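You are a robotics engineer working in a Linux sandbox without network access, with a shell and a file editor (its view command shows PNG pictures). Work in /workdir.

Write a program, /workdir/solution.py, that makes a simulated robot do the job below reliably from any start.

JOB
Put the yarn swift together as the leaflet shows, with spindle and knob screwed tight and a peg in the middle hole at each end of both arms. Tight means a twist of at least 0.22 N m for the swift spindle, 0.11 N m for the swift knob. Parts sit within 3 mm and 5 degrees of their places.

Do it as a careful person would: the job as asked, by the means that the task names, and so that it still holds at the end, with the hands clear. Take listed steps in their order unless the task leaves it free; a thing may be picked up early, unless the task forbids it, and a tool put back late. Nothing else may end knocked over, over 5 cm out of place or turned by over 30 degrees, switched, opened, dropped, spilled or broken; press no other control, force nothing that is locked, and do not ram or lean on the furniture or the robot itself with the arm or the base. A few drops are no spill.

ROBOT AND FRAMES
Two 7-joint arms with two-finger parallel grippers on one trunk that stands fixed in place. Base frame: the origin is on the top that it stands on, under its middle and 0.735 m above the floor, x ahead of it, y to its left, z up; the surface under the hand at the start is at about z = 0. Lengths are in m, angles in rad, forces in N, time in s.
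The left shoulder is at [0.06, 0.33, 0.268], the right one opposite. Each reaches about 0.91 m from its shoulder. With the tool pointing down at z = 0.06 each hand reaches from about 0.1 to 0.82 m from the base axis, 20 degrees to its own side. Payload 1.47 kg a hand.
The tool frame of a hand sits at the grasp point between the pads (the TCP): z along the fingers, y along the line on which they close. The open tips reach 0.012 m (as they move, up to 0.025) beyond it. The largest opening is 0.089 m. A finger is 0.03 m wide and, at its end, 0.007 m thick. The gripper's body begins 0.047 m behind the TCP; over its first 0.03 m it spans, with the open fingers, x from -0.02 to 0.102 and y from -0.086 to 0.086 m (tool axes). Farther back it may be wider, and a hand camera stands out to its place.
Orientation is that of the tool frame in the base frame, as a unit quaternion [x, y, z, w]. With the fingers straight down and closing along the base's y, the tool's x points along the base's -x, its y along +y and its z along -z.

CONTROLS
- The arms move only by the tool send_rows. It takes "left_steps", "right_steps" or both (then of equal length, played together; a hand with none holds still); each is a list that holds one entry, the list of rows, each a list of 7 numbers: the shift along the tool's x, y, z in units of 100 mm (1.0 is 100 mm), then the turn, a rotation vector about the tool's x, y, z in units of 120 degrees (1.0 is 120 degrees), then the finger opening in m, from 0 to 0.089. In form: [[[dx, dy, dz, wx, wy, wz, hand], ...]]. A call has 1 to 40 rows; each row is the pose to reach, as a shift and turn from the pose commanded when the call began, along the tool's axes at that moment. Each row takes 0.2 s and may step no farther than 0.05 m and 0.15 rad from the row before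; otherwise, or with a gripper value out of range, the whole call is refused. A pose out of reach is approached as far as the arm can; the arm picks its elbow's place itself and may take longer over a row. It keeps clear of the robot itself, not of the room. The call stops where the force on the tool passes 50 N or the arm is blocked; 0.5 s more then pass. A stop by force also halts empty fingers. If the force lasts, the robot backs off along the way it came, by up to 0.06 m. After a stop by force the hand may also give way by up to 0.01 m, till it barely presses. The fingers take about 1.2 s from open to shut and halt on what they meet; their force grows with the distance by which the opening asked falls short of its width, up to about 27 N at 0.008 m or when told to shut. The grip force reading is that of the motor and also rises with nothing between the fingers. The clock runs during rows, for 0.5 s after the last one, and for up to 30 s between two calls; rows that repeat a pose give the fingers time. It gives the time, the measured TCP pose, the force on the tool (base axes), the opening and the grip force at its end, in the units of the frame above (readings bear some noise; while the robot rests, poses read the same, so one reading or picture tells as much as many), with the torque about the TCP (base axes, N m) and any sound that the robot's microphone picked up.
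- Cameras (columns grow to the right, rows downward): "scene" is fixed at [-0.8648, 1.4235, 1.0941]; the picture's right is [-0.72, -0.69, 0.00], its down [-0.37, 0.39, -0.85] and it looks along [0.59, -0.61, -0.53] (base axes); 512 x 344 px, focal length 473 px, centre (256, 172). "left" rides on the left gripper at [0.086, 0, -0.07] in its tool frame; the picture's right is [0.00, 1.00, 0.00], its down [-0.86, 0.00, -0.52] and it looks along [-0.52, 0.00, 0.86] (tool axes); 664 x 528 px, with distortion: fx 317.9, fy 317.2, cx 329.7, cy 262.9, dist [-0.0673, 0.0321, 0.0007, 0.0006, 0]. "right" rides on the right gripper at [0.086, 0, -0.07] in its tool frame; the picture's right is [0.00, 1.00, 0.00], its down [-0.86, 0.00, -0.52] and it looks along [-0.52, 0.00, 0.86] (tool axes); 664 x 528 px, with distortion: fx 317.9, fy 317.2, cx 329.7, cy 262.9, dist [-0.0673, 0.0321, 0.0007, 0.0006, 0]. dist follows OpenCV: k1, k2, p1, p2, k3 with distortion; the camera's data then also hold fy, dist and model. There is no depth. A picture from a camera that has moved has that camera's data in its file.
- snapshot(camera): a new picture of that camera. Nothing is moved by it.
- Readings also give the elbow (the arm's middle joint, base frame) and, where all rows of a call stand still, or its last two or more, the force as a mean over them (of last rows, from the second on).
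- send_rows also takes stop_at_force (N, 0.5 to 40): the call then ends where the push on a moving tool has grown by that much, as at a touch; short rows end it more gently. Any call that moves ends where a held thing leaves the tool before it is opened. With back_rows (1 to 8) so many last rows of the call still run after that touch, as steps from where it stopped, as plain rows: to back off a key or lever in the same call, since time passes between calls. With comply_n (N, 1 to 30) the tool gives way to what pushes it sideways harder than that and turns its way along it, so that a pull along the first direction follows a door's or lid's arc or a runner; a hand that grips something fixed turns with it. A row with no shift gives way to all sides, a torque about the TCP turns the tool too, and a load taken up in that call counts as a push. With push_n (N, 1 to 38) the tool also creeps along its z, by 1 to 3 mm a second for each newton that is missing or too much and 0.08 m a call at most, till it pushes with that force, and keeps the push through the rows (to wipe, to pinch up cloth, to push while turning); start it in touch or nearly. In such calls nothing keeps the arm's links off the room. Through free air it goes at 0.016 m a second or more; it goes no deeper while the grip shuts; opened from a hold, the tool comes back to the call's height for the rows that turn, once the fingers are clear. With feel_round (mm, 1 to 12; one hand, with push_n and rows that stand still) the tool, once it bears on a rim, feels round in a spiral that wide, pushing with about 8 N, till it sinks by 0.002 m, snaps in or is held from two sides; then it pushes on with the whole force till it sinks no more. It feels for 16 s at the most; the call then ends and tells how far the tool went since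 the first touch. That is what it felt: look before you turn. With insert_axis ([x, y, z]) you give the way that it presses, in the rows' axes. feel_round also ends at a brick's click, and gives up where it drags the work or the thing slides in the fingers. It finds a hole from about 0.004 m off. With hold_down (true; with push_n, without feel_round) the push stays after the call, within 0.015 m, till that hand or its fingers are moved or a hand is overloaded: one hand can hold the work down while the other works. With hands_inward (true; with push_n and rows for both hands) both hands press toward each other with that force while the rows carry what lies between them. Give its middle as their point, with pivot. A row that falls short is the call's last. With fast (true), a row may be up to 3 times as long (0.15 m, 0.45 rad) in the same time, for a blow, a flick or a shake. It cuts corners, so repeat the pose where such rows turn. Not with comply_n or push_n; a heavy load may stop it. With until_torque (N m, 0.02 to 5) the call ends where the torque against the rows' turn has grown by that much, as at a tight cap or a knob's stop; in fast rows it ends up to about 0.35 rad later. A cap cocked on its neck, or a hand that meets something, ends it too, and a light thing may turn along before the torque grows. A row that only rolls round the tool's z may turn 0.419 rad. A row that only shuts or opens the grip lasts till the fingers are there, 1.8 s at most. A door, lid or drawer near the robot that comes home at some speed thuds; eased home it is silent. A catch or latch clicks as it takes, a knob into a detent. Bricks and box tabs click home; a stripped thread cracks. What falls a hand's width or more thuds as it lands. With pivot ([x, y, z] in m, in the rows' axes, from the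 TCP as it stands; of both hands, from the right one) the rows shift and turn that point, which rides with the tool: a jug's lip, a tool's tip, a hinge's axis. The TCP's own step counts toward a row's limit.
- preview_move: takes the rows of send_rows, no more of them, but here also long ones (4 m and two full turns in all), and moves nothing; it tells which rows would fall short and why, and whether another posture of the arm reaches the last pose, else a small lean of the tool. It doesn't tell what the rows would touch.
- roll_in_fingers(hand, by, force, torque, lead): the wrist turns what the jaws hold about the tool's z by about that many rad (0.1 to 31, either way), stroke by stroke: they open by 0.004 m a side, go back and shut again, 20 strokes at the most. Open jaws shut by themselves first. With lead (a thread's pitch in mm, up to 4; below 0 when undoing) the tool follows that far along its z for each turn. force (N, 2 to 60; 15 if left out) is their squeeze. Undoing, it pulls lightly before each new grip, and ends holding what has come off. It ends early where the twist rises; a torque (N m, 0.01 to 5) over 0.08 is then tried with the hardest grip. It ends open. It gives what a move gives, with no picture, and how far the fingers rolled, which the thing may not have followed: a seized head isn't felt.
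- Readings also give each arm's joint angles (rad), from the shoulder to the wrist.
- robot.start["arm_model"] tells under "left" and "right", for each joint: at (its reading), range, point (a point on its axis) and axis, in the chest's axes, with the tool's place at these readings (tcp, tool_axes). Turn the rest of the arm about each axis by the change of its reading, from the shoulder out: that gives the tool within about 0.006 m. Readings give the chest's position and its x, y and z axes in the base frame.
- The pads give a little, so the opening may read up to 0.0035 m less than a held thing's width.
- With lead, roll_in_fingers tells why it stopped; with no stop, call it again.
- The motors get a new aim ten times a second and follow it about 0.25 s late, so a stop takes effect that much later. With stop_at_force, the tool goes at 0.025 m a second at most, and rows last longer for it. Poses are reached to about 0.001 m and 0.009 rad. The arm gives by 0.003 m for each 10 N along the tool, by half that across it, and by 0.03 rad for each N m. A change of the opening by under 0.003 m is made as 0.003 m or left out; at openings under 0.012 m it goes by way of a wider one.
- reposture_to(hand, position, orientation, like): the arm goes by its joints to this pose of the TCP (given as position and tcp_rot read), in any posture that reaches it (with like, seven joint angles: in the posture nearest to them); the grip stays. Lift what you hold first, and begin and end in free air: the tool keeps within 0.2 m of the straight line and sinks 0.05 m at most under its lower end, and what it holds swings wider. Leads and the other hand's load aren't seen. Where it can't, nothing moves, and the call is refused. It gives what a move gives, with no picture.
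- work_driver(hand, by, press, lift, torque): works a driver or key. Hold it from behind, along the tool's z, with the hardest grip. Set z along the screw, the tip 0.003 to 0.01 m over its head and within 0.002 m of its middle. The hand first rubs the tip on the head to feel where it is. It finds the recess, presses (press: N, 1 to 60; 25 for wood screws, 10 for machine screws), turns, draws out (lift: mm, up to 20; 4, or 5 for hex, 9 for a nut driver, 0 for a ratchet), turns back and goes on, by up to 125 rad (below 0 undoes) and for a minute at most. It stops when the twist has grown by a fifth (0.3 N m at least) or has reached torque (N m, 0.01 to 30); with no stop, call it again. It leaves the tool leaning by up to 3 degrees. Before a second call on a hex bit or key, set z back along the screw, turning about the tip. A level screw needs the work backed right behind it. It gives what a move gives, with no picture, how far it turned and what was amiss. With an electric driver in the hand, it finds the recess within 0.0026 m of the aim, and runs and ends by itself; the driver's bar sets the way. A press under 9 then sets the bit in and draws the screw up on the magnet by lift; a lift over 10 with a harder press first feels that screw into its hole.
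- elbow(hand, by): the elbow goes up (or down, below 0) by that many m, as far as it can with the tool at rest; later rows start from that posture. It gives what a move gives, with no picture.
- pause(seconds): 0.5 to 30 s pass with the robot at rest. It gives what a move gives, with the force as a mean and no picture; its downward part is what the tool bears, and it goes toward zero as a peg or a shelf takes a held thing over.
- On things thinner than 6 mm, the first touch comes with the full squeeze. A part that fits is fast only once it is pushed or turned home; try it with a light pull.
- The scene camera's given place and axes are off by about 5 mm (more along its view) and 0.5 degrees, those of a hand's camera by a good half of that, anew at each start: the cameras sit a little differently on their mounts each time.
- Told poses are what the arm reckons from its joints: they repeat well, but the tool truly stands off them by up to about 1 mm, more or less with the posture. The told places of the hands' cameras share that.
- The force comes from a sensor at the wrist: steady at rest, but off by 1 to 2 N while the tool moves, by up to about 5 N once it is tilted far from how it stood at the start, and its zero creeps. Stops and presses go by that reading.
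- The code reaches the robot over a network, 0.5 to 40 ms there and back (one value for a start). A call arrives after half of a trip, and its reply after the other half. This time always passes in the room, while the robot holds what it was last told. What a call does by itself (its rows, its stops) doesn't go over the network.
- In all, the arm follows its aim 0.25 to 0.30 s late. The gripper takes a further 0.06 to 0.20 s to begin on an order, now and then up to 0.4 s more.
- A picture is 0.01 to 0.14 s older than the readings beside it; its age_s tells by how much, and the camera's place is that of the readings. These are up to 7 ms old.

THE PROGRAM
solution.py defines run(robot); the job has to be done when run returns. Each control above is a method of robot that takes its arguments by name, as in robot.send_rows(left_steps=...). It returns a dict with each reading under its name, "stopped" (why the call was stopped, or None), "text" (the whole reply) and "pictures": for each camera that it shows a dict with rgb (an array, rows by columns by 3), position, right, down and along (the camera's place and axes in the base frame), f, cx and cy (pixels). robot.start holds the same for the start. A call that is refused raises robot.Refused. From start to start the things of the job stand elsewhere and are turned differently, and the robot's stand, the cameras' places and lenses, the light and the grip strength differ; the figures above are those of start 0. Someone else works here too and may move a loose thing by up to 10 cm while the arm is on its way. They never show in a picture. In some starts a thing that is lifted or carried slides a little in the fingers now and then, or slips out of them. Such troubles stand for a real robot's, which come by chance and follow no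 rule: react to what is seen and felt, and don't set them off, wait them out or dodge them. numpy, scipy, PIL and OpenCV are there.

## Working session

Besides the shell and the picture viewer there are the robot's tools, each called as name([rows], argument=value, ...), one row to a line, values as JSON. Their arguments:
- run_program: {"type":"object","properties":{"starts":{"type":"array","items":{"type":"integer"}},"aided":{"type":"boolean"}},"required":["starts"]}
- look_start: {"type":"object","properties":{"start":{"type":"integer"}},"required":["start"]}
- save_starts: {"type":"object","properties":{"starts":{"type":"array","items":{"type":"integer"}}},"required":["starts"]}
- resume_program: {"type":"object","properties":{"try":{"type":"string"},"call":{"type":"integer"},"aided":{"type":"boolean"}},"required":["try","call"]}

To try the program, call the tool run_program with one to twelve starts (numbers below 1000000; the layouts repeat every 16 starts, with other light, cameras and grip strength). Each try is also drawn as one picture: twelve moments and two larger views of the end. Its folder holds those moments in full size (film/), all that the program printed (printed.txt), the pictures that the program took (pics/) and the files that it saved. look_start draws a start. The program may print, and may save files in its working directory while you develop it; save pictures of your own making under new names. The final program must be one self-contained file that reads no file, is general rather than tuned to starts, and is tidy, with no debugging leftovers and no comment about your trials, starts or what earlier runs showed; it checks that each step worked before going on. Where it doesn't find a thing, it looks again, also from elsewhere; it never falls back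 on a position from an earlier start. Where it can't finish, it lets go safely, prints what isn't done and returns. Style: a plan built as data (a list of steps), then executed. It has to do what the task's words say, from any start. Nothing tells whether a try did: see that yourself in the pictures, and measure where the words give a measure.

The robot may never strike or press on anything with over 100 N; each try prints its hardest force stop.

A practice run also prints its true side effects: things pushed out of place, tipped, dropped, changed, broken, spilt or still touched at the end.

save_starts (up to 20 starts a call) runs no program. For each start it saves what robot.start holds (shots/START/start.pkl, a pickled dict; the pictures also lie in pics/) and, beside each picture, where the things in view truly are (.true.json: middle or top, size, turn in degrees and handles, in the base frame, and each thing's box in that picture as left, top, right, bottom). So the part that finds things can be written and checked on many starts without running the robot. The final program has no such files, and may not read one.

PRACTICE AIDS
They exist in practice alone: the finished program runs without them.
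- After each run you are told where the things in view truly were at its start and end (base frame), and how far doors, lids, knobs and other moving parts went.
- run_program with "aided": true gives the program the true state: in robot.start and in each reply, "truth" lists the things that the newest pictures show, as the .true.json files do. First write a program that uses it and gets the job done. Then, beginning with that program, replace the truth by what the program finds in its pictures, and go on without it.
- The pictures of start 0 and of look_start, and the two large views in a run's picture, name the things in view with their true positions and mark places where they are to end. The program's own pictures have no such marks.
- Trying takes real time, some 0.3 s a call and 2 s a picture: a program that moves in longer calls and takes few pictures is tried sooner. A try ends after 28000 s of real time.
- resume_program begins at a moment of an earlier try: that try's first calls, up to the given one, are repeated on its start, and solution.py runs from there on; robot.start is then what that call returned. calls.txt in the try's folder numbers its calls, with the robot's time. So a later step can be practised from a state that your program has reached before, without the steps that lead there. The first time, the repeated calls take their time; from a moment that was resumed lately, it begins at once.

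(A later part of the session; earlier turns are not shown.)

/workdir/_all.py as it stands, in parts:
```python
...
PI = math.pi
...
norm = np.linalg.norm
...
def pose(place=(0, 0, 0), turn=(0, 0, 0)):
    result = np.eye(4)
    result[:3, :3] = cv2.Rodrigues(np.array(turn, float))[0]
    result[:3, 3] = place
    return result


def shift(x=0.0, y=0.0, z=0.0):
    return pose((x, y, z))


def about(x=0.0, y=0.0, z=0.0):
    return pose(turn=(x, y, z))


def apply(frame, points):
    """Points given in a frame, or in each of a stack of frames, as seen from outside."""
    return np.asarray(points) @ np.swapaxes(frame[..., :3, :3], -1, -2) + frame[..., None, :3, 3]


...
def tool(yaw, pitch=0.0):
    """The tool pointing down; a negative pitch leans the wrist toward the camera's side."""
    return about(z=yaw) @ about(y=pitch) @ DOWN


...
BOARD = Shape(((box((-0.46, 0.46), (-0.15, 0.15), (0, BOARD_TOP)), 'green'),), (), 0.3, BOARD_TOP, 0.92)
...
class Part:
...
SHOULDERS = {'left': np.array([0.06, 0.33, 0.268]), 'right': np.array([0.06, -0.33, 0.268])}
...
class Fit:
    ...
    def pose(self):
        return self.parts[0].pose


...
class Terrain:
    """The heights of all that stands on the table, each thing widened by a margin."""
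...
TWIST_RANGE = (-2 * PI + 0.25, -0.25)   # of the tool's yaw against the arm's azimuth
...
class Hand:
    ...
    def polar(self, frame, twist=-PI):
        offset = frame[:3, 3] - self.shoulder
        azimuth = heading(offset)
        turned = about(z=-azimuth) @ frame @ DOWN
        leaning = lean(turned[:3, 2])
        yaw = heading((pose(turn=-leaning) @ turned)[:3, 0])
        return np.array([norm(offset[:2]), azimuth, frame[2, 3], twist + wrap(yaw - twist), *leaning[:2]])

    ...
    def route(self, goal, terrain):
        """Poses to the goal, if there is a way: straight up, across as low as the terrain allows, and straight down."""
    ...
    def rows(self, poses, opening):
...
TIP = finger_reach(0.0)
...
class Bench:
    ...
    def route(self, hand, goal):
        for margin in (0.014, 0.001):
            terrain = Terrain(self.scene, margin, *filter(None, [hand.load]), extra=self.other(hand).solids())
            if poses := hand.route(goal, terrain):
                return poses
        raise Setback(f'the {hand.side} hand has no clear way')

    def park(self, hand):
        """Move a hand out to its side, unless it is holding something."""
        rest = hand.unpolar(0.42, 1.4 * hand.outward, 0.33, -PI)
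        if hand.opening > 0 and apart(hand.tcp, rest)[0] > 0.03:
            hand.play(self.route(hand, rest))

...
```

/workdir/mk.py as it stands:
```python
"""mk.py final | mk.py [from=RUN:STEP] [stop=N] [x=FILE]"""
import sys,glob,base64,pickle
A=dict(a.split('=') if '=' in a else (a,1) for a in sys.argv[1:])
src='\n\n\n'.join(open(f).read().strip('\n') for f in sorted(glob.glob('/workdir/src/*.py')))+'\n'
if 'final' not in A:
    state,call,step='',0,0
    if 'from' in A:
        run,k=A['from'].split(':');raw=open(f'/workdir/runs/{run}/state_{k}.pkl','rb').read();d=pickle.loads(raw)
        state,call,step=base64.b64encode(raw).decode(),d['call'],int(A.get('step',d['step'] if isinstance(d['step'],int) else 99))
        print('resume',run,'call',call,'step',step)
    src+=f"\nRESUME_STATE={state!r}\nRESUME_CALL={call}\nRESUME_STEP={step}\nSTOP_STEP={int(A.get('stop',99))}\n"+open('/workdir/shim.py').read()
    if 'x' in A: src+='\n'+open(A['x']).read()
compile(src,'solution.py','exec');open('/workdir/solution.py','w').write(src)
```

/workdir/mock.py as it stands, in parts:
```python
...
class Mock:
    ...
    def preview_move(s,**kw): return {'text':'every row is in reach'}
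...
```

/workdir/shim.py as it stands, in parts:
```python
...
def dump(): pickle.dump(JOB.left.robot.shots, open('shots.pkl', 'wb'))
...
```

View /workdir/pics/b.png

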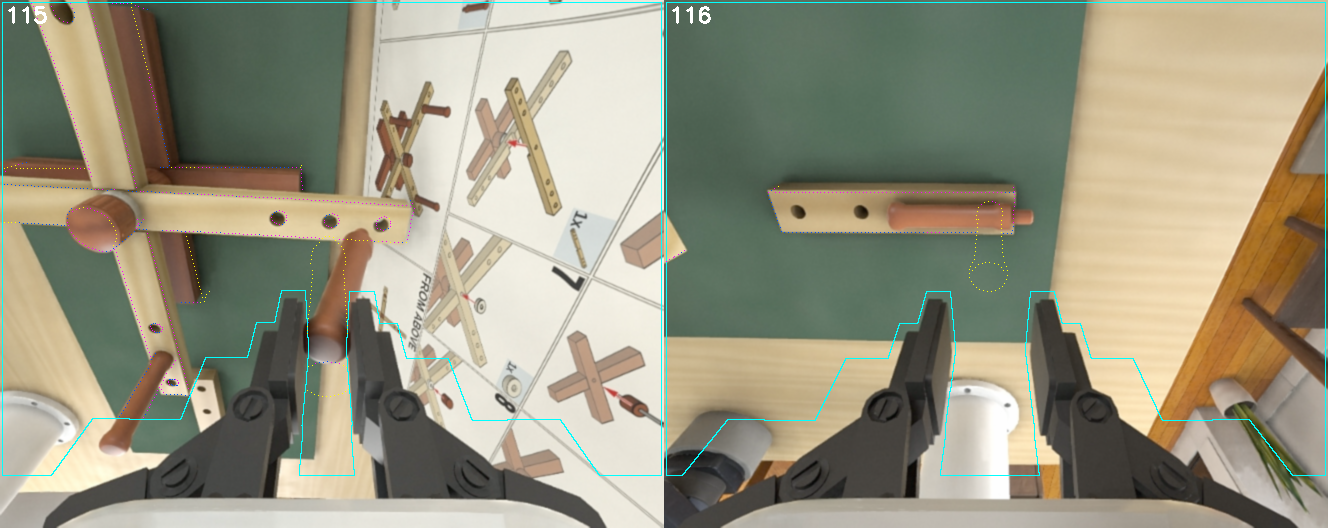

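View /workdir/pics/a.png

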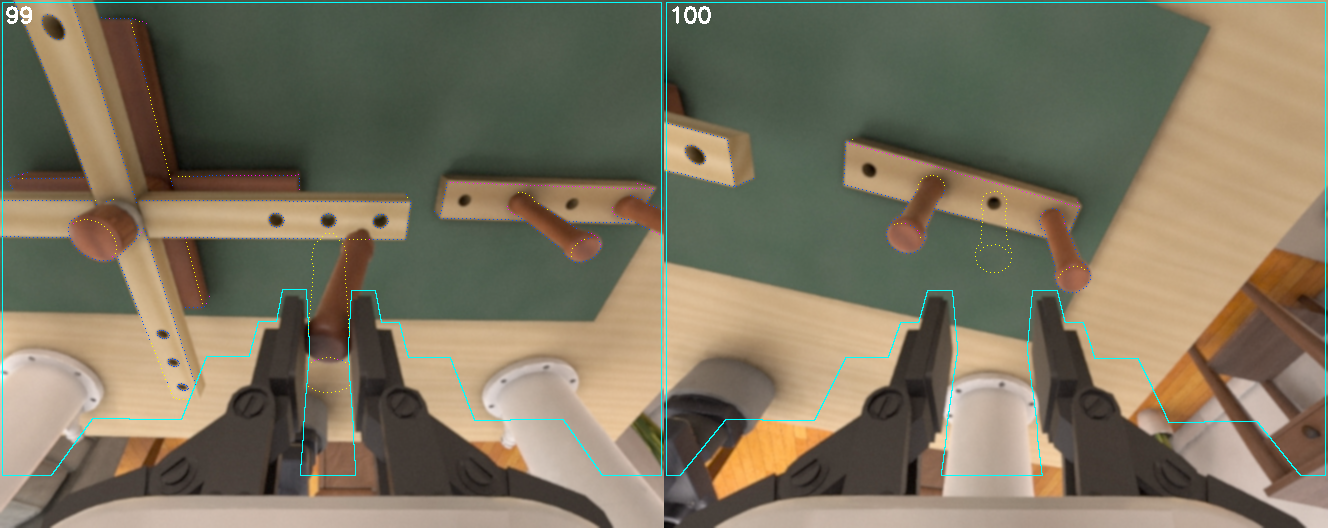

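```bash
cd /workdir && sed -n 322,345p runs/032_start39/log.txt | cut -c1-260; echo; grep -n "ring" runs/032_start39/log.txt | grep -E "search|locate|first" | cut -c1-200 | head; echo; grep -n "ring" runs/032_start47/log.txt | grep -E "search|locate|first" | cut -c1-200 | head;  sed -n 372,394p runs/032_start47/log.txt | cut -c1-260
```

```text
      M lower foot (291.6 49.8 9.0 y-90.5 t0.0) err [ 0.6 -0.2 -0. ] true [0.291, 0.05, 0.02] y-90 t0
      M upper foot (291.6 49.8 9.0 y-0.5 t0.0) err [ 0.6 -0.2 -0. ] true [0.291, 0.05, 0.02] y180 t0
      M lower arm (291.6 49.8 63.4 y-89.8 t0.0) err [ 0.6 -0.2  0.4] true [0.291, 0.05, 0.072] y-90 t0
      M upper arm (291.6 49.8 63.4 y-0.2 t0.0) err [0.6 0.8 0.4] true [0.291, 0.049, 0.072] y0 t180
      M spindle (291.6 49.8 31.0 y-90.5 t0.0) err [ 0.6 -0.2  0.2] true [0.291, 0.05, 0.057] y19 t0
      M lower ring (291.6 49.8 55.4 y-90.5 t0.0) err [ 132.6 -284.2   46.4] true [0.159, 0.334, 0.013] y66 t0
=== STEP 9 call 222
=== put upper ring
      preview: left hand would fall short: row 17 (row 17: the arm would meet the robot's body; short by 0.036 m and 0.0 rad; no clear posture reaches the last pose from here; it does with the tool turned by [-0.175, 0.192, 0.052] rad about the base axes)
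      #224 515s send l n22  [298.9 657.4 293.9] w41.5 F [ 0.4 -0.8  0.3] T [0.14 0.05 0.  ] 
      #225 518s send l n8  [130.4 743.7 330.3] w41.5 F [ 0.4 -1.2  0.3] T [0.2  0.04 0.  ] 
      preview: right hand would fall short: row 18, 19, 20, 21, 22, 23, 24 (row 18: the arm is stretched; short by 0.008 m and 0.0 rad; no clear posture reaches the last pose from here; it does with the tool turned by [0.175, 0.192, -0.052] rad about the 
      preview: left hand would fall short: row 24, 25, 26 (row 24: the arm would meet the robot's body; short by 0.004 m and 0.0 rad; another posture of the arm reaches the last pose)
      preview: left hand would fall short: row 22, 23, 24 (row 22: the arm would meet the robot's body; short by 0.008 m and 0.0 rad; no clear posture reaches the last pose from here)
      preview: left hand would fall short: row 28 (row 28: the arm would meet the robot's body; short by 0.047 m and 0.0 rad; another posture of the arm reaches the last pose)
      preview: left hand would fall short: row 31, 32, 33, 34 (row 31: the arm would meet the robot's body; short by 0.01 m and 0.0 rad; no clear posture reaches the last pose from here; it does with the tool turned by [-0.367, 0.105, 0.349] rad about the
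      preview: right hand would fall short: row 26, 27, 29, 30 (row 26: the arm is stretched; short by 0.046 m and 0.14 rad; no clear posture reaches the last pose from here)
      preview: right hand would fall short: row 17, 18, 19, 20, 21, 22, 23, 24 (row 17: the arm is stretched; short by 0.021 m and 0.017 rad; no clear posture reaches the last pose from here)
      preview: left hand would fall short: row 19, 20, 21 (row 19: the arm would meet the robot's body; short by 0.019 m and 0.0 rad; no clear posture reaches the last pose from here)
      preview: right hand would fall short: row 17, 18, 19, 20, 21, 22, 23, 24 (row 17: the arm is stretched; short by 0.057 m and 0.052 rad; no clear posture reaches the last pose from here; it does with the tool turned by [0.157, -0.192, -0.105] rad abo
  ! first_in_reach no hand has a free way to the upper ring
  !! no hand has a free way to the upper ring
      #235 524s send l n22  [385.6  98.8 276.3] w41.5 F [ 0.3 -1.1  0. ] T [0.18 0.06 0.01] 
      #236 527s send l n8  [245.3 -16.5 260.8] w41.5 F [ 0.5 -0.9  0. ] T [0.14 0.08 0.01] 

63:    search ('lower ring', ('q0.98', '(158.4 334.4 9.0 y-0.4 t0.0)', 'err [-0.6  0.4  0. ] true [0.159, 0.334, 0.013] y66 t0')) 0.8s
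64:    search ('upper ring', ('q0.99', '(145.3 493.5 9.0 y0.6 t0.0)', 'err [-13.7 159.5   0. ] true [0.159, 0.334, 0.013] y66 t0')) 0.8s
223:    first_in_reach to the lower ring: L [0.18, 1.09, 0.04, -3.18, 0.01, 0.25] c1.05 0.048  0.0s
227:    locate ('lower ring', 'q1.00', '(146.1 493.2 9.1 y-1.6 t0.0)', 'err [0.1 0.2 0.1] true [0.146, 0.493, 0.013] y48 t0') 0.2s
228:    first_in_reach to the lower ring: L [0.18, 1.09, 0.04, -3.18, 0.01, 0.25] c0.56 0.048  0.0s
235:    first_in_reach to the place of the lower ring: L [0.36, -0.89, 0.08, -1.18, -0.23, -0.09] c0.08   0.1s
342:  ! first_in_reach no hand has a free way to the upper ring
364:  ! first_in_reach no hand has a free way to the upper ring
386:  ! first_in_reach no hand has a free way to the upper ring
408:  ! first_in_reach no hand has a free way to the upper ring

62:    search ('lower ring', ('q0.99', '(240.1 366.5 9.0 y-1.0 t0.0)', 'err [0.1 0.5 0. ] true [0.24, 0.366, 0.013] y83 t0')) 0.7s
63:    search ('upper ring', ('q0.95', '(60.1 249.2 0.0 y-1.1 t0.0)', 'err [-179.9 -116.8   -9. ] true [0.24, 0.366, 0.013] y83 t0')) 0.7s
258:    first_in_reach to the lower ring: L [0.18, 0.2, 0.04, -3.08, -0.02, 0.25] c1.05 0.048  0.1s
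262:    locate ('lower ring', 'q1.00', '(240.8 366.1 9.1 y1.0 t0.0)', 'err [0.8 0.1 0.1] true [0.24, 0.366, 0.013] y83 t0') 0.1s
263:    first_in_reach to the lower ring: L [0.18, 0.2, 0.04, -3.08, -0.02, 0.25] c0.58 0.048  0.0s
270:    first_in_reach to the place of the lower ring: L [0.47, -0.94, 0.08, -1.96, -0.23, 0.09] c0.03   0.1s
392:  ! first_in_reach no hand has a free way to the upper ring
412:  ! first_in_reach no hand has a free way to the upper ring
432:  ! first_in_reach no hand has a free way to the upper ring
452:  ! first_in_reach no hand has a free way to the upper ring
    sight_swift ('sh0.94', [('lower foot', '0.65', '(343.0 -46.8 9.0 y-90.8 t0.0)'), ('lower arm', '1.00', '(343.0 -46.8 63.4 y-91.1 t0.0)'), ('upper arm', '0.98', '(343.0 -46.8 63.4 y-1.1 t0.0)')], 'err [ 1.   1.2 -0. ] true [0.342, -0.048, 0.02] y-91 t0') 1.
    in_place ('upper arm', True, 'sh0.98', 'd0.4', '(343.3 -46.8 63.5 y-1.1 t0.2)', 'err [1.3 1.2 0.5] true [0.342, -0.048, 0.072] y179 t180') 0.3s
      M lower foot (343.0 -46.8 9.0 y-90.8 t0.0) err [ 1.   1.2 -0. ] true [0.342, -0.048, 0.02] y-91 t0
      M upper foot (343.0 -46.8 9.0 y-0.8 t0.0) err [ 1.   1.2 -0. ] true [0.342, -0.048, 0.02] y179 t0
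      M lower arm (343.0 -46.8 63.4 y-91.1 t0.0) err [1.  1.2 0.4] true [0.342, -0.048, 0.072] y-91 t0
      M upper arm (343.0 -46.8 63.4 y-1.1 t0.0) err [1.  1.2 0.4] true [0.342, -0.048, 0.072] y179 t180
      M spindle (343.0 -46.8 31.0 y-90.8 t0.0) err [1.  1.2 0.2] true [0.342, -0.048, 0.057] y134 t0
      M lower ring (343.0 -46.8 55.4 y-90.8 t0.0) err [1.  1.2 0.4] true [0.342, -0.048, 0.059] y81 t0
=== STEP 9 call 268
=== put upper ring
      #269 605s send r n22  [ 238.6 -704.7  309.3] w42.3 F [ 0.  -0.1 -0.1] T [0.01 0.01 0.  ] 
      #270 607s send r n6  [ 131.9 -744.   330.3] w42.3 F [0.2 0.1 0.1] T [0.   0.03 0.  ] 
      preview: left hand would fall short: row 20, 21 (row 20: the arm would meet the robot's body; short by 0.014 m and 0.087 rad; another posture of the arm reaches the last pose)
      preview: right hand would fall short: row 24, 25 (row 24: the arm would meet the robot's body; short by 0.004 m and 0.0 rad; another posture of the arm reaches the last pose)
      preview: left hand would fall short: row 22, 23, 24 (row 22: the arm would meet the robot's body; short by 0.005 m and 0.0 rad; no clear posture reaches the last pose from here)
      preview: left hand would fall short: row 21, 22, 23 (row 21: the arm would meet the robot's body; short by 0.008 m and 0.052 rad; no clear posture reaches the last pose from here)
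      preview: right hand would fall short: row 31, 32 (row 31: the arm would meet the robot's body; short by 0.021 m and 0.0 rad; no clear posture reaches the last pose from here)
      preview: right hand would fall short: row 18, 19, 20 (row 18: the arm would meet the robot's body; short by 0.003 m and 0.0 rad; no clear posture reaches the last pose from here)
      preview: right hand would fall short: row 30, 31, 32 (row 30: the arm would meet the robot's body; short by 0.031 m and 0.436 rad; no clear posture reaches the last pose from here)
      preview: left hand would fall short: row 25, 26 (row 25: the arm would meet the robot's body; short by 0.032 m and 0.0 rad; no clear posture reaches the last pose from here)
  ! first_in_reach no hand has a free way to the upper ring
  !! no hand has a free way to the upper ring
      #279 614s send r n22  [419.3 -92.6 259.6] w42.3 F [0. 0. 0.] T [0.02 0.   0.  ] 
```

```bash
cd /workdir && sed -n 68,130p runs/032_start45/log.txt | cut -c1-240
```

```text
      #47 136s send r n22  [ 279.8 -660.3  248.4] w88.9 F [ 0.1  0.2 -0.1] T [-0.02  0.02  0.  ] 
      #48 138s send r n8  [ 132.8 -744.9  330.2] w88.9 F [0.3 0.1 0.1] T [-0.01  0.05  0.  ] 
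    first_in_reach to the upper foot: L [0.22, -1.2, 0.04, -3.69, 0.02, 0.04] c1.17 0.05  0.2s
      #50 143s send l n22  [312.4 160.2 145.3] w88.9 F [0.6 0.5 0.3] T [-0.07  0.09  0.02] 
      #51 146s send l n12  [141.2 123.   86.1] w88.9 F [ 0.   0.4 -0.1] T [-0.07  0.    0.  ] 
      #52 148s send l n1  [141.3 123.   86.1] w49.9 F [ 0.   0.2 -0.1] T [-0.03  0.    0.  ] 
      #53 shot 18 left
    locate ('upper foot', 'q0.91', '(133.1 68.9 5.1 y79.6 t10.3)', 'err [-0.9 -0.4 -1.1] true [0.132, 0.069, 0.017] y-100 t10') 0.5s
    first_in_reach to the upper foot: L [0.22, -1.2, 0.04, -3.69, 0.03, 0.05] c0.66 0.05  0.0s
      #55 149s send l n3  [140.6 122.1  86.1] w49.9 F [0.3 0.4 0.1] T [-0.06  0.03  0.01] 
      #56 152s send l n13 {'stop_at_force': 5} [141.3 121.6  35.9] w49.9 F [-0.3  0.5 -0.1] T [-0.07 -0.05  0.  ] 
      #57 shot 19 left
      #58 154s send l n1  [141.2 121.8  35.7] w32.0 F [0.  0.4 0.1] T [-0.05  0.02 -0.01] 
    close_on ('upper foot', 'sh0.93', '(133.2 68.2 5.7 y79.7 t10.3)', 'err [-0.8 -1.  -3.5] true [0.132, 0.069, 0.02] y-100 t2', 'grip', '(55.7 -0.0 27.2 y-180.0 t179.7)') 0.3s
      #59 156s send l n7  [140.7 121.9  56.1] w32.0 F [ 0.   0.5 -0.7] T [-0.04 -0.01  0.  ] 
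    first_in_reach to the place of the upper foot: L [0.37, -1.08, 0.04, -2.06, -0.0, 0.0] c0.20   0.1s
      #61 157s send l n21  [159.   69.4  97.5] w0.0 F [ 0.1  0.2 -0.1] T [-0.04  0.01  0.  ] stopped in row 5 (left hand): the held thing left the tool; the commanded pose is now the measured one
  !! the upper foot slipped out of the left hand
      #62 158s send l n1  [159.1  69.2  97.6] w14.0 F [-0.1  0.3 -0.1] T [-0.04 -0.01  0.01] 
      #63 160s send l n5  [158.9  69.8 147.8] w14.0 F [0.  0.4 0. ] T [-0.06 -0.01  0.01] 
      #64 162s send l n8  [232.6 -66.3 260.2] w14.0 F [-0.3  0.4  0. ] T [-0.07 -0.04  0.01] 
      #65 shot 20 left
      #66 166s send l n13  [372.3  31.7 259.2] w14.0 F [-0.2  0.3  0.2] T [-0.05 -0.04  0.01] 
      #67 shot 21 left
    sight_swift ('sh0.97', [('lower foot', '0.97', '(290.3 -0.9 9.0 y-90.1 t0.0)')], 'err [ 0.3 -0.9  0. ] true [0.29, 0.0, 0.02] y-90 t0') 0.3s
=== STEP 1r1 call 67
=== put upper foot
      #68 170s send l n15  [ 95.9 -27.3 259.2] w14.0 F [ 0.   0.4 -0.1] T [-0.06 -0.01  0.01] 
      #69 shot 22 left
      #70 173s send l n13  [232.5  12.7 259.9] w14.0 F [-0.2  0.5  0.1] T [-0.08 -0.03  0.01] 
      #71 shot 23 left
    search ('upper foot', ('q0.99', '(131.8 61.3 5.3 y82.3 t11.4)', 'err [-0.4  0.1 -0.9] true [0.13, 0.061, 0.017] y-97 t11')) 1.3s
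    first_in_reach to the upper foot: L [0.23, -1.23, 0.04, -3.62, 0.02, 0.04] c1.12 0.05  0.0s
      #73 178s send l n14  [136.9 114.9  85.8] w14.0 F [-0.2  0.2  0.1] T [-0.04 -0.03  0.  ] 
      #74 179s send l n1  [136.9 114.9  85.8] w49.9 F [0.  0.1 0.3] T [-0.02  0.01  0.02] 
      #75 shot 24 left
    locate ('upper foot', 'q0.88', '(131.8 61.6 3.3 y82.3 t12.5)', 'err [-0.6  0.3 -3. ] true [0.13, 0.061, 0.017] y-97 t11') 0.5s
  ! first_in_reach no hand has a free way to the upper foot
      #76 185s send l n22  [371.8 536.4 254. ] w49.9 F [-0.2  0.4  0.2] T [-0.05 -0.03  0.  ] 
      #77 188s send l n12  [131.4 742.5 331.1] w49.9 F [-0.3  0.4  0.1] T [-0.06 -0.03  0.01] 
    first_in_reach to the upper foot: R [0.4, 1.4, 0.04, -3.1, 0.0, -0.06] c5.14 0.05 INDIRECT 0.2s
      #79 193s send r n22  [ 368.7 -118.3   85.1] w88.9 F [ 0.  -0.2 -0.2] T [0.04 0.   0.01] 
      #80 196s send r n11  [130.5  60.6  86.2] w88.9 F [0.3 0.1 0. ] T [-0.01  0.04  0.  ] 
      #81 197s send r n1  [130.6  60.6  86.2] w49.9 F [ 0.2  0.1 -0.1] T [-0.01  0.04  0.  ] 
      #82 shot 25 right
    locate ('upper foot', 'q0.97', '(131.8 61.0 5.4 y82.7 t10.7)', 'err [-0.2 -0.1 -0.8] true [0.13, 0.061, 0.017] y-97 t11') 0.4s
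    first_in_reach to the upper foot: R [0.4, 1.39, 0.04, -3.09, 0.0, -0.03] c4.44 0.05 INDIRECT 0.0s
      #84 198s send r n3  [130.   60.4  86.2] w49.9 F [ 0.1 -0.1 -0.2] T [0.02 0.02 0.  ] 
      #85 202s send r n13 {'stop_at_force': 5} [130.3  60.1  35.3] w49.9 F [ 0.2  0.  -0.3] T [0.   0.02 0.  ] 
      #86 shot 26 right
      #87 203s send r n1  [129.3  60.2  35.4] w32.8 F [-1.3 -0.1  0.3] T [-0.04  0.07  0.02] 
    close_on ('upper foot', 'sh0.83', '(132.0 60.6 6.3 y82.7 t10.7)', 'err [-1.  -0.5  0.1] true [0.131, 0.061, 0.017] y-97 t11', 'grip', '(-0.1 0.0 29.3 y0.0 t179.7)') 0.2s
      #88 205s send r n7  [130.1  60.7  55.1] w32.8 F [-0.1  0.1 -1.3] T [-0.02 -0.02  0.  ] 
  ! first_in_reach no hand has a free way to set the upper foot down
  ! set_down no hand has a free way to set the upper foot down
  !! no hand has a free way to set the upper foot down
  ! first_in_reach no hand has a free way to set the upper foot down
  ! set_down no hand has a free way to set the upper foot down
  ! first_in_reach no hand has a free way to set the upper foot down
  ! set_down no hand has a free way to set the upper foot down
  ! first_in_reach no hand has a free way to set the upper foot down
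  ! set_down no hand has a free way to set the upper foot down
      #89 210s send r n19 {'stop_at_force': 3} [130.4  60.4  35.7] w32.8 F [ 0.3  0.1 -0.7] T [0.06 0.03 0.01] stopped in row 9 (right hand): TOUCH
```

```bash
cd /workdir && for s in 33 36 38 41 44; do echo "## $s"; grep -nE "(first_in_reach to the (lower|upper) ring|close_on \('(lower|upper) ring|set the|preview)" runs/032_start$s/log.txt | cut -c1-215 | head -16; done
```

```text
## 33
225:    first_in_reach to the lower ring: L [0.18, -0.01, 0.04, -3.13, -0.0, 0.25] c1.05 0.048  0.1s
231:    first_in_reach to the lower ring: L [0.18, -0.02, 0.04, -3.12, -0.0, 0.25] c0.55 0.048  0.0s
249:    first_in_reach to the lower ring: L [0.18, -0.02, 0.04, -3.12, -0.0, 0.25] c1.04 0.048  0.2s
256:    first_in_reach to the lower ring: L [0.18, -0.44, 0.04, -3.22, 0.02, 0.25] c1.05 0.048  0.0s
260:    first_in_reach to the lower ring: L [0.18, -0.44, 0.04, -3.22, 0.02, 0.25] c0.55 0.048  0.0s
265:    close_on ('lower ring', 'sh1.00', '(222.4 252.6 9.6 y-0.5 t0.1)', 'err [ 0.4 -0.4  0.6] true [0.222, 0.253, 0.013] y48 t0', 'grip', '(9.8 0.0 27.5 y-30.4 t165.8)') 0.1s
364:    first_in_reach to the upper ring: L [0.12, 0.03, 0.03, -3.15, 0.01, 0.55] c5.47 0.048 INDIRECT 0.1s
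370:    first_in_reach to the upper ring: L [0.12, 0.03, 0.03, -3.16, 0.01, 0.55] c4.99 0.048 INDIRECT 0.0s
375:    close_on ('upper ring', 'sh0.72', '(178.4 333.9 5.0 y-1.3 t20.9)', 'err [-1.1 -0.1 -0.3] true [0.178, 0.334, 0.009] y-132 t21', 'grip', '(10.2 -0.0 25.0 y2.8 t127.7)') 0.1s
377:    first_in_reach to set the upper ring down: L [0.29, 0.07, 0.04, -3.2, 0.03, 0.55] c2.49   1.4s
385:    first_in_reach to the upper ring: L [0.28, 0.07, 0.04, -3.21, 0.0, 0.0] c0.50 0.048  0.0s
390:    first_in_reach to the upper ring: L [0.28, 0.07, 0.04, -3.21, 0.0, 0.0] c0.00 0.048  0.0s
395:    close_on ('upper ring', 'sh1.00', '(342.5 349.6 9.4 y1.2 t0.1)', 'err [0.5 0.6 0.4] true [0.342, 0.349, 0.013] y-135 t0', 'grip', '(0.0 0.0 25.8 y-1.3 t179.9)') 0.1s
## 36
114:    first_in_reach to set the spindle down: L [0.29, -0.75, 0.04, -2.28, -0.32, 0.27] c0.24   0.8s
263:    first_in_reach to the lower ring: L [0.14, 1.42, 0.03, -3.26, 0.03, 0.25] c1.49 0.048  0.0s
268:    first_in_reach to the lower ring: L [0.14, 1.41, 0.03, -3.25, 0.03, 0.25] c1.03 0.048  0.0s
273:    close_on ('lower ring', 'sh0.89', '(80.4 459.5 -0.0 y5.4 t0.0)', 'err [ 0.4 -0.5 -0. ] true [0.08, 0.46, 0.004] y61 t0', 'grip', '(1.7 0.0 29.1 y70.4 t165.7)') 0.1s
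293:    first_in_reach to the lower ring: L [0.35, -0.0, 0.04, -3.14, 0.0, 0.0] c0.50 0.048  0.0s
298:    first_in_reach to the lower ring: L [0.35, -0.0, 0.04, -3.14, 0.0, 0.0] c0.03 0.048  0.0s
311:    first_in_reach to the lower ring: L [0.35, -0.0, 0.04, -3.14, 0.0, 0.0] c0.50 0.048  0.0s
317:    first_in_reach to the lower ring: L [0.3, 0.25, 0.04, -3.13, 0.0, 0.0] c0.50 0.048  0.0s
321:    first_in_reach to the lower ring: L [0.3, 0.25, 0.04, -3.13, 0.0, 0.0] c0.01 0.048  0.0s
326:    close_on ('lower ring', 'sh1.00', '(350.5 404.7 9.4 y0.7 t0.1)', 'err [-0.4 -0.3  0.4] true [0.351, 0.405, 0.013] y59 t0', 'grip', '(1.5 0.0 25.3 y14.2 t180.0)') 0.1s
461:    first_in_reach to the upper ring: L [0.11, 0.2, 0.03, -3.08, -0.01, 0.25] c1.68 0.048  0.2s
466:    first_in_reach to the upper ring: L [0.11, 0.2, 0.03, -3.08, -0.01, 0.25] c1.19 0.048  0.0s
471:    close_on ('upper ring', 'sh0.77', '(172.4 353.3 0.1 y5.2 t0.1)', 'err [0.4 0.3 0.1] true [0.172, 0.353, 0.004] y-43 t0', 'grip', '(9.7 -0.0 27.1 y10.0 t165.5)') 0.1s
490:    first_in_reach to the upper ring: L [0.3, -0.01, 0.04, -3.39, 0.0, 0.0] c0.50 0.048  0.0s
495:    first_in_reach to the upper ring: L [0.3, -0.0, 0.04, -3.4, 0.0, 0.0] c0.22 0.048  0.0s
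500:    close_on ('upper ring', 'sh0.99', '(364.1 326.4 9.3 y-4.4 t0.1)', 'err [ 0.1 -0.6  0.3] true [0.364, 0.327, 0.013] y13 t0', 'grip', '(8.2 0.0 25.8 y-10.4 t179.9)') 0.1s
## 38
242:    first_in_reach to the lower ring: L [0.19, 0.27, 0.04, -3.15, 0.0, 0.25] c1.05 0.048  0.1s
247:    first_in_reach to the lower ring: L [0.19, 0.27, 0.04, -3.15, 0.0, 0.25] c0.57 0.048  0.0s
252:    close_on ('lower ring', 'sh1.00', '(247.4 381.9 9.4 y-0.7 t0.1)', 'err [1.4 0.9 0.4] true [0.246, 0.381, 0.013] y-127 t0', 'grip', '(10.1 -0.0 26.9 y15.9 t165.6)') 0.1s
355:    first_in_reach to the upper ring: L [0.11, 0.49, 0.03, -3.11, -0.01, 0.25] c1.69 0.048  0.1s
360:    first_in_reach to the upper ring: L [0.11, 0.49, 0.03, -3.11, -0.01, 0.25] c1.20 0.048  0.0s
365:    close_on ('upper ring', 'sh0.97', '(156.5 381.1 0.2 y-3.0 t0.1)', 'err [0.5 0.1 0.2] true [0.156, 0.381, 0.004] y-167 t0', 'grip', '(1.7 0.0 28.8 y34.0 t165.7)') 0.1s
## 41
114:    first_in_reach to set the spindle down: L [0.29, 0.16, 0.04, -4.37, 0.39, 0.14] c0.53   0.8s
282:    first_in_reach to the lower ring: L [0.13, 1.14, 0.03, -3.24, 0.02, 0.25] c1.56 0.048  0.0s
287:    first_in_reach to the lower ring: L [0.13, 1.14, 0.03, -3.23, 0.02, 0.25] c1.08 0.048  0.0s
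292:    close_on ('lower ring', 'sh0.98', '(111.2 441.1 0.4 y0.2 t0.1)', 'err [0.2 0.1 0.4] true [0.111, 0.441, 0.004] y94 t0', 'grip', '(2.2 0.0 28.7 y60.4 t165.8)') 0.1s
312:    first_in_reach to the lower ring: L [0.32, 0.05, 0.03, -3.19, 0.0, 0.0] c0.50 0.048  0.0s
317:    first_in_reach to the lower ring: L [0.32, 0.04, 0.04, -3.19, 0.0, 0.0] c0.03 0.048  0.0s
322:    close_on ('lower ring', 'sh0.98', '(382.7 344.1 9.5 y-1.8 t0.1)', 'err [-0.3  0.1  0.5] true [0.383, 0.344, 0.013] y138 t0', 'grip', '(-0.1 -0.0 26.2 y1.8 t179.8)') 0.1s
416:    first_in_reach to the upper ring: L [0.25, 1.08, 0.03, -4.3, -0.69, -0.3] c5.80 0.048 INDIRECT 0.1s
422:    first_in_reach to the upper ring: L [0.25, 1.08, 0.03, -4.23, -0.66, -0.35] c5.20 0.048 INDIRECT 0.0s
427:    close_on ('upper ring', 'sh0.98', '(187.8 552.2 6.9 y2.2 t32.9)', 'err [-0.3 -0.8 -0.7] true [0.186, 0.553, 0.011] y65 t34', 'grip', '(-11.6 -0.0 24.9 y-2.3 t169.8)') 0.1s
429:    first_in_reach to set the upper ring down: L [0.3, 0.6, 0.04, -3.75, -0.1, -0.15] c0.55   1.7s
437:    first_in_reach to the upper ring: L [0.3, 0.61, 0.04, -3.75, 0.0, 0.0] c0.25 0.048  0.0s
442:    first_in_reach to the upper ring: L [0.3, 0.61, 0.04, -3.75, 0.0, 0.0] c0.01 0.048  0.0s
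447:    close_on ('upper ring', 'sh0.97', '(305.1 500.8 9.5 y-0.4 t0.1)', 'err [ 0.1 -0.2  0.5] true [0.305, 0.501, 0.013] y60 t0', 'grip', '(1.0 -0.0 25.5 y0.5 t180.0)') 0.1s
509:    first_in_reach to set the knob down: R [0.28, 0.94, 0.04, -3.84, -0.1, -0.12] c0.32   2.0s
## 44
270:    first_in_reach to the lower ring: L [0.19, -0.94, 0.03, -2.2, 0.0, 0.0] c1.07 0.048  0.1s
276:    first_in_reach to the lower ring: L [0.19, -0.95, 0.03, -2.19, 0.0, 0.0] c0.59 0.048  0.0s
281:    close_on ('lower ring', 'sh0.74', '(173.1 172.5 -0.0 y-0.7 t0.0)', 'err [ 0.1  0.5 -0. ] true [0.173, 0.172, 0.004] y-117 t0', 'grip', '(0.3 -0.0 26.0 y0.5 t180.0)') 0.1s
404:    first_in_reach to the upper ring: L [0.12, -0.94, 0.03, -3.24, 0.03, 0.25] c1.69 0.048  0.2s
410:    first_in_reach to the upper ring: L [0.12, -0.95, 0.03, -3.24, 0.03, 0.25] c1.21 0.048  0.0s
415:    close_on ('upper ring', 'sh0.92', '(126.9 238.4 0.2 y-1.2 t0.1)', 'err [-0.1 -0.6 -0.8] true [0.127, 0.239, 0.005] y-174 t6', 'grip', '(1.5 -0.0 32.8 y-59.4 t165.8)') 0.1s
437:    first_in_reach to the upper ring: L [0.12, -0.83, 0.03, -3.1, -0.01, 0.25] c1.70 0.048  0.0s
442:    first_in_reach to the upper ring: L [0.12, -0.83, 0.03, -3.1, -0.01, 0.25] c1.19 0.048  0.0s
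447:    close_on ('upper ring', 'sh0.91', '(135.9 247.9 0.3 y0.8 t0.1)', 'err [-0.1 -0.1  0.3] true [0.136, 0.248, 0.004] y-178 t0', 'grip', '(1.4 -0.0 28.8 y-46.8 t165.7)') 0.1s
449:      preview: left hand would fall short: row 17, 18, 19 (row 17: joint 1 at its end (1 is at the shoulder); short by 0.008 m and 0.035 rad; another posture of the arm reaches the last pose)
488:    first_in_reach to set the knob down: R [0.28, -0.92, 0.04, -3.79, 0.35, 0.46] c0.78   1.8s
```

```bash
cd /workdir && python sh.py 032_start47 0 1 2 3 && cat xw.py
```

```text
ATTEMPTS = 1
def watch(J, hand, scene=True):
    R = J.left.robot
    hand.look()
    seen = {(x['name'], tuple(x['centre'])): x for x in R.truth or []}
    if scene:
        R.snapshot(camera='scene')
        seen.update({(x['name'], tuple(x['centre'])): x for x in R.truth or []})
    log('   W', ' | '.join('%s %s y%.0f t%.0f' % (x['name'].split()[-1], (np.array(x['centre']) * 1000).round().astype(int).tolist(), x['yaw'], x['tilt'])
                           for x in sorted(seen.values(), key=lambda x: (x['name'], x['centre'])) if any(k in x['name'] for k in ('peg', 'arm', 'lower swift', 'ring', 'knob')) and 'rack' not in x['name']))
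    return seen
Job.withdraw = lambda s: None
Done = Setback
def use(f):
    for _s in PLAN:
        if _s.enter.__name__ == 'enter_peg': _s.enter = f
def gauge(s, hand, step, refit=False):
    view = hand.look(); arm = s.parts[step.on]
    if refit: s.sight_load(hand, view)
    seen = fit([arm], [view], ROCKING, others=s.scene.known(arm))
    return (seen.pose @ step.offset)[:3, 3], apply(hand.load.pose, [(0, 0, -0.016)])[0], seen
def intact(s):
    R = s.left.robot; R.snapshot(camera='scene')
    pegs = [x for x in R.truth if 'peg' in x['name']]; foot = [x for x in R.truth if 'lower swift' in x['name']]
    log('   W', [((np.array(x['centre']) * 1000).round().astype(int).tolist(), x['tilt']) for x in pegs + foot])
    return len(pegs) == 4 and all(x['tilt'] < 10 for x in pegs)
def move(hand, d, step=0.0015, **k):
    return hand.send(line(hand.aim, shift(*d) @ hand.aim, step), **k)
```

View /workdir/pics/a.png

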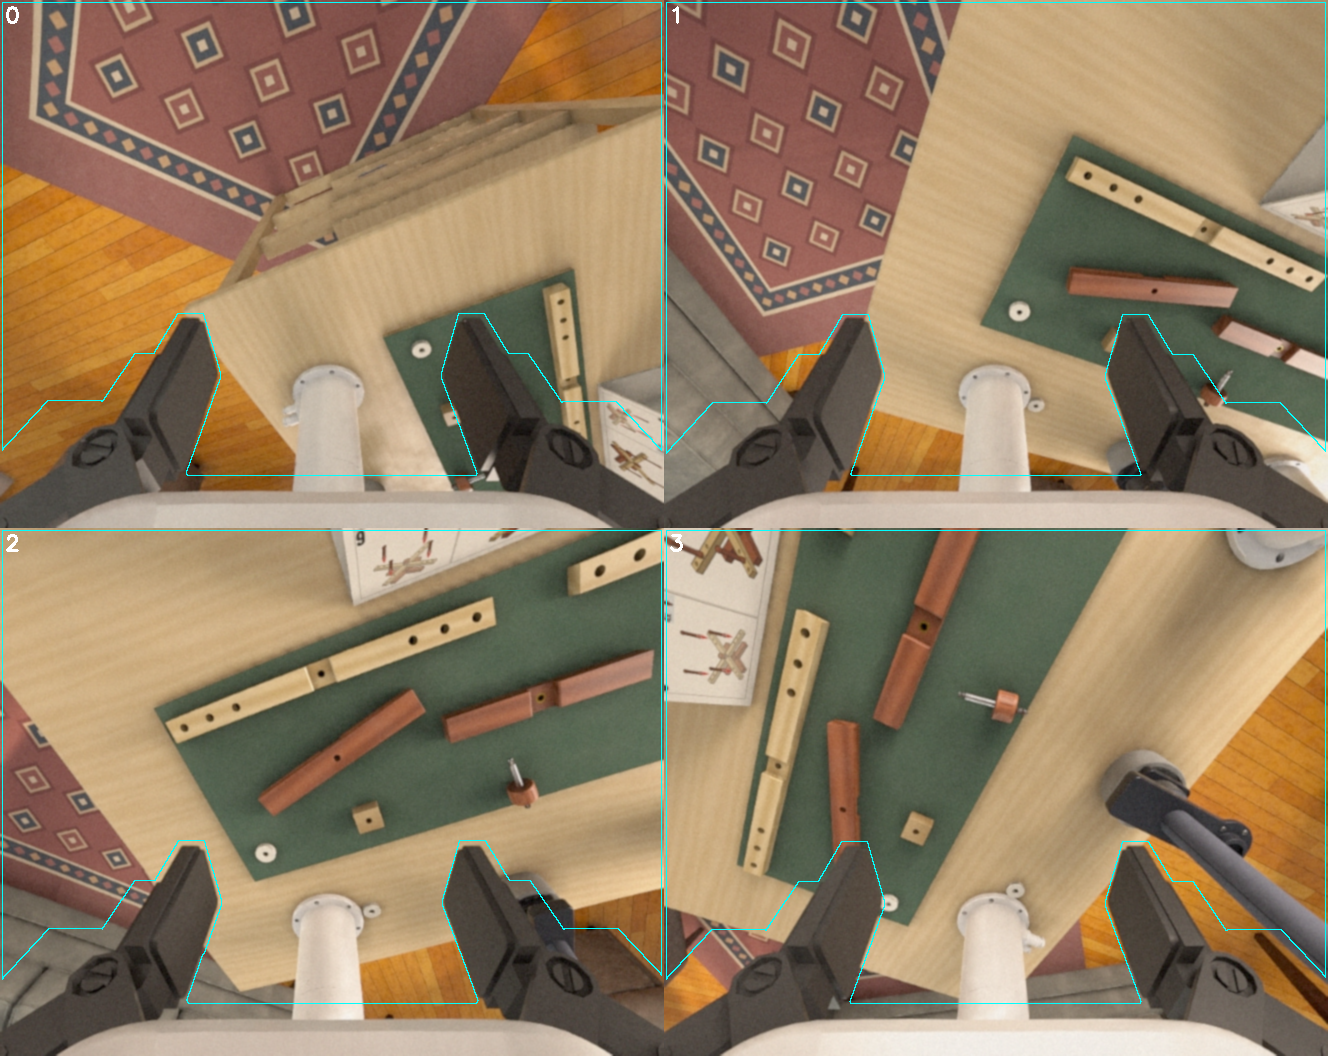

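```bash
cd /workdir && cat > x33.py <<'E'
import re
def experiment(J):
    J.scene.board = Part('board', BOARD, pose((0.34, -0.05, 0), (0, 0, -PI / 2)))
    R = J.left.robot._r; out = []
    for h in J.hands: J.park(h)
    S = SHOULDERS['left']
    terrain = Terrain(J.scene, 0.001)
    for name, (r, az) in dict(A=(0.099, 0.04), B=(0.081, -PI / 2), C=(0.081, 0.3), D=(0.085, 1.7)).items():
        c = np.array([S[0] + r * math.cos(az), S[1] + r * math.sin(az), 0.004 + 0.009 * (name == 'A')])
        for h in J.hands if name != 'D' else [J.left]:
            for way in np.arange(-4, 5) * PI / 10:
                for size in (0.25, 0.42, 0.6, 0.8, 1.0, 1.2):
                    for spin in (0, PI, PI / 2, -PI / 2):
                        if spin == 0 and size > 0.7: continue
                        # the wrist leans toward az+way; spin 0: camera on the low (outer) side
                        tcp = pose(c) @ about(z=az + way) @ about(y=size) @ tool(PI + spin) @ shift(z=0.003 - TIP)
                        pts = apply(tcp, [(0, 0, -0.09), (0, 0, -0.3)])
                        if norm((pts[0] - S)[:2]) < 0.11 or norm(pts[1] - h.shoulder) > 0.76: continue
                        tw = h.polar(tcp)[3]
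                        if not TWIST_RANGE[0] - 0.1 < tw < TWIST_RANGE[1] + 0.1: continue
                        hover = shift(z=0.03) @ tcp
                        poses = h.route(hover, terrain)
                        if not poses:
                            out.append((name, h.side, way, size, spin, 'noroute')); continue
                        poses = (poses + [tcp]); poses = poses[::-math.ceil(len(poses) / 36)][::-1]
                        try: t = R.preview_move(**h.rows(poses, 0.048))['text']
                        except R.Refused as e: t = 'refused ' + str(e)
                        out.append((name, h.side, way, size, spin, t, len(poses)))
            pickle.dump(out, open('reach.pkl', 'wb'))
    print(len(out))
E
python mk.py stop=0 x=x33.py
```

```text
(no output)
```

run_program(starts=[47])

```text
start 47: the program ran to its end; ended at 107 s after 441 calls; force stops 0; side effects: none; picture: runs/033_start47/film.png
truly, at the start (base frame, m): upper swift foot middle [0.354, 0.211, 0.02], turned -73.0 degrees; bearing ring middle [0.24, 0.366, 0.013], turned 83.0 degrees; swift arm middle [0.455, 0.195, 0.018], turned -90.0 degrees; swift arm middle [0.455, -0.295, 0.018], turned -90.0 degrees; swift peg middle [0.34, -0.31, 0.062], turned -90.0 degrees; swift peg middle [0.34, -0.358, 0.062], turned -90.0 degrees; swift peg middle [0.34, -0.406, 0.062], turned -90.0 degrees; swift peg middle [0.34, -0.454, 0.062], turned -90.0 degrees; swift spindle middle [0.233, -0.01, 0.026], turned 3.0 degrees; swift knob middle [0.298, -0.361, 0.021], turned 79.0 degrees; yarn swift leaflet middle [0.608, -0.074, 0.133], turned -90.0 degrees; lower swift foot middle [0.34, -0.05, 0.02], turned -90.0 degrees; green work board middle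 [0.34, -0.05, 0.014], turned -90.0 degrees
truly, at the end (base frame, m): upper swift foot middle [0.354, 0.211, 0.02], turned -73.0 degrees; bearing ring middle [0.24, 0.366, 0.013], turned 83.0 degrees; swift arm middle [0.455, 0.195, 0.018], turned -90.0 degrees; swift arm middle [0.455, -0.295, 0.018], turned -90.0 degrees; swift peg middle [0.34, -0.31, 0.062], turned -90.0 degrees; swift peg middle [0.34, -0.358, 0.062], turned -90.0 degrees; swift peg middle [0.34, -0.406, 0.062], turned -90.0 degrees; swift peg middle [0.34, -0.454, 0.062], turned -90.0 degrees; swift spindle middle [0.233, -0.01, 0.026], turned 3.0 degrees; swift knob middle [0.298, -0.361, 0.021], turned 79.0 degrees
The swift is put together.
928
calls 3 shots 0 sim 14 cpu 92
```

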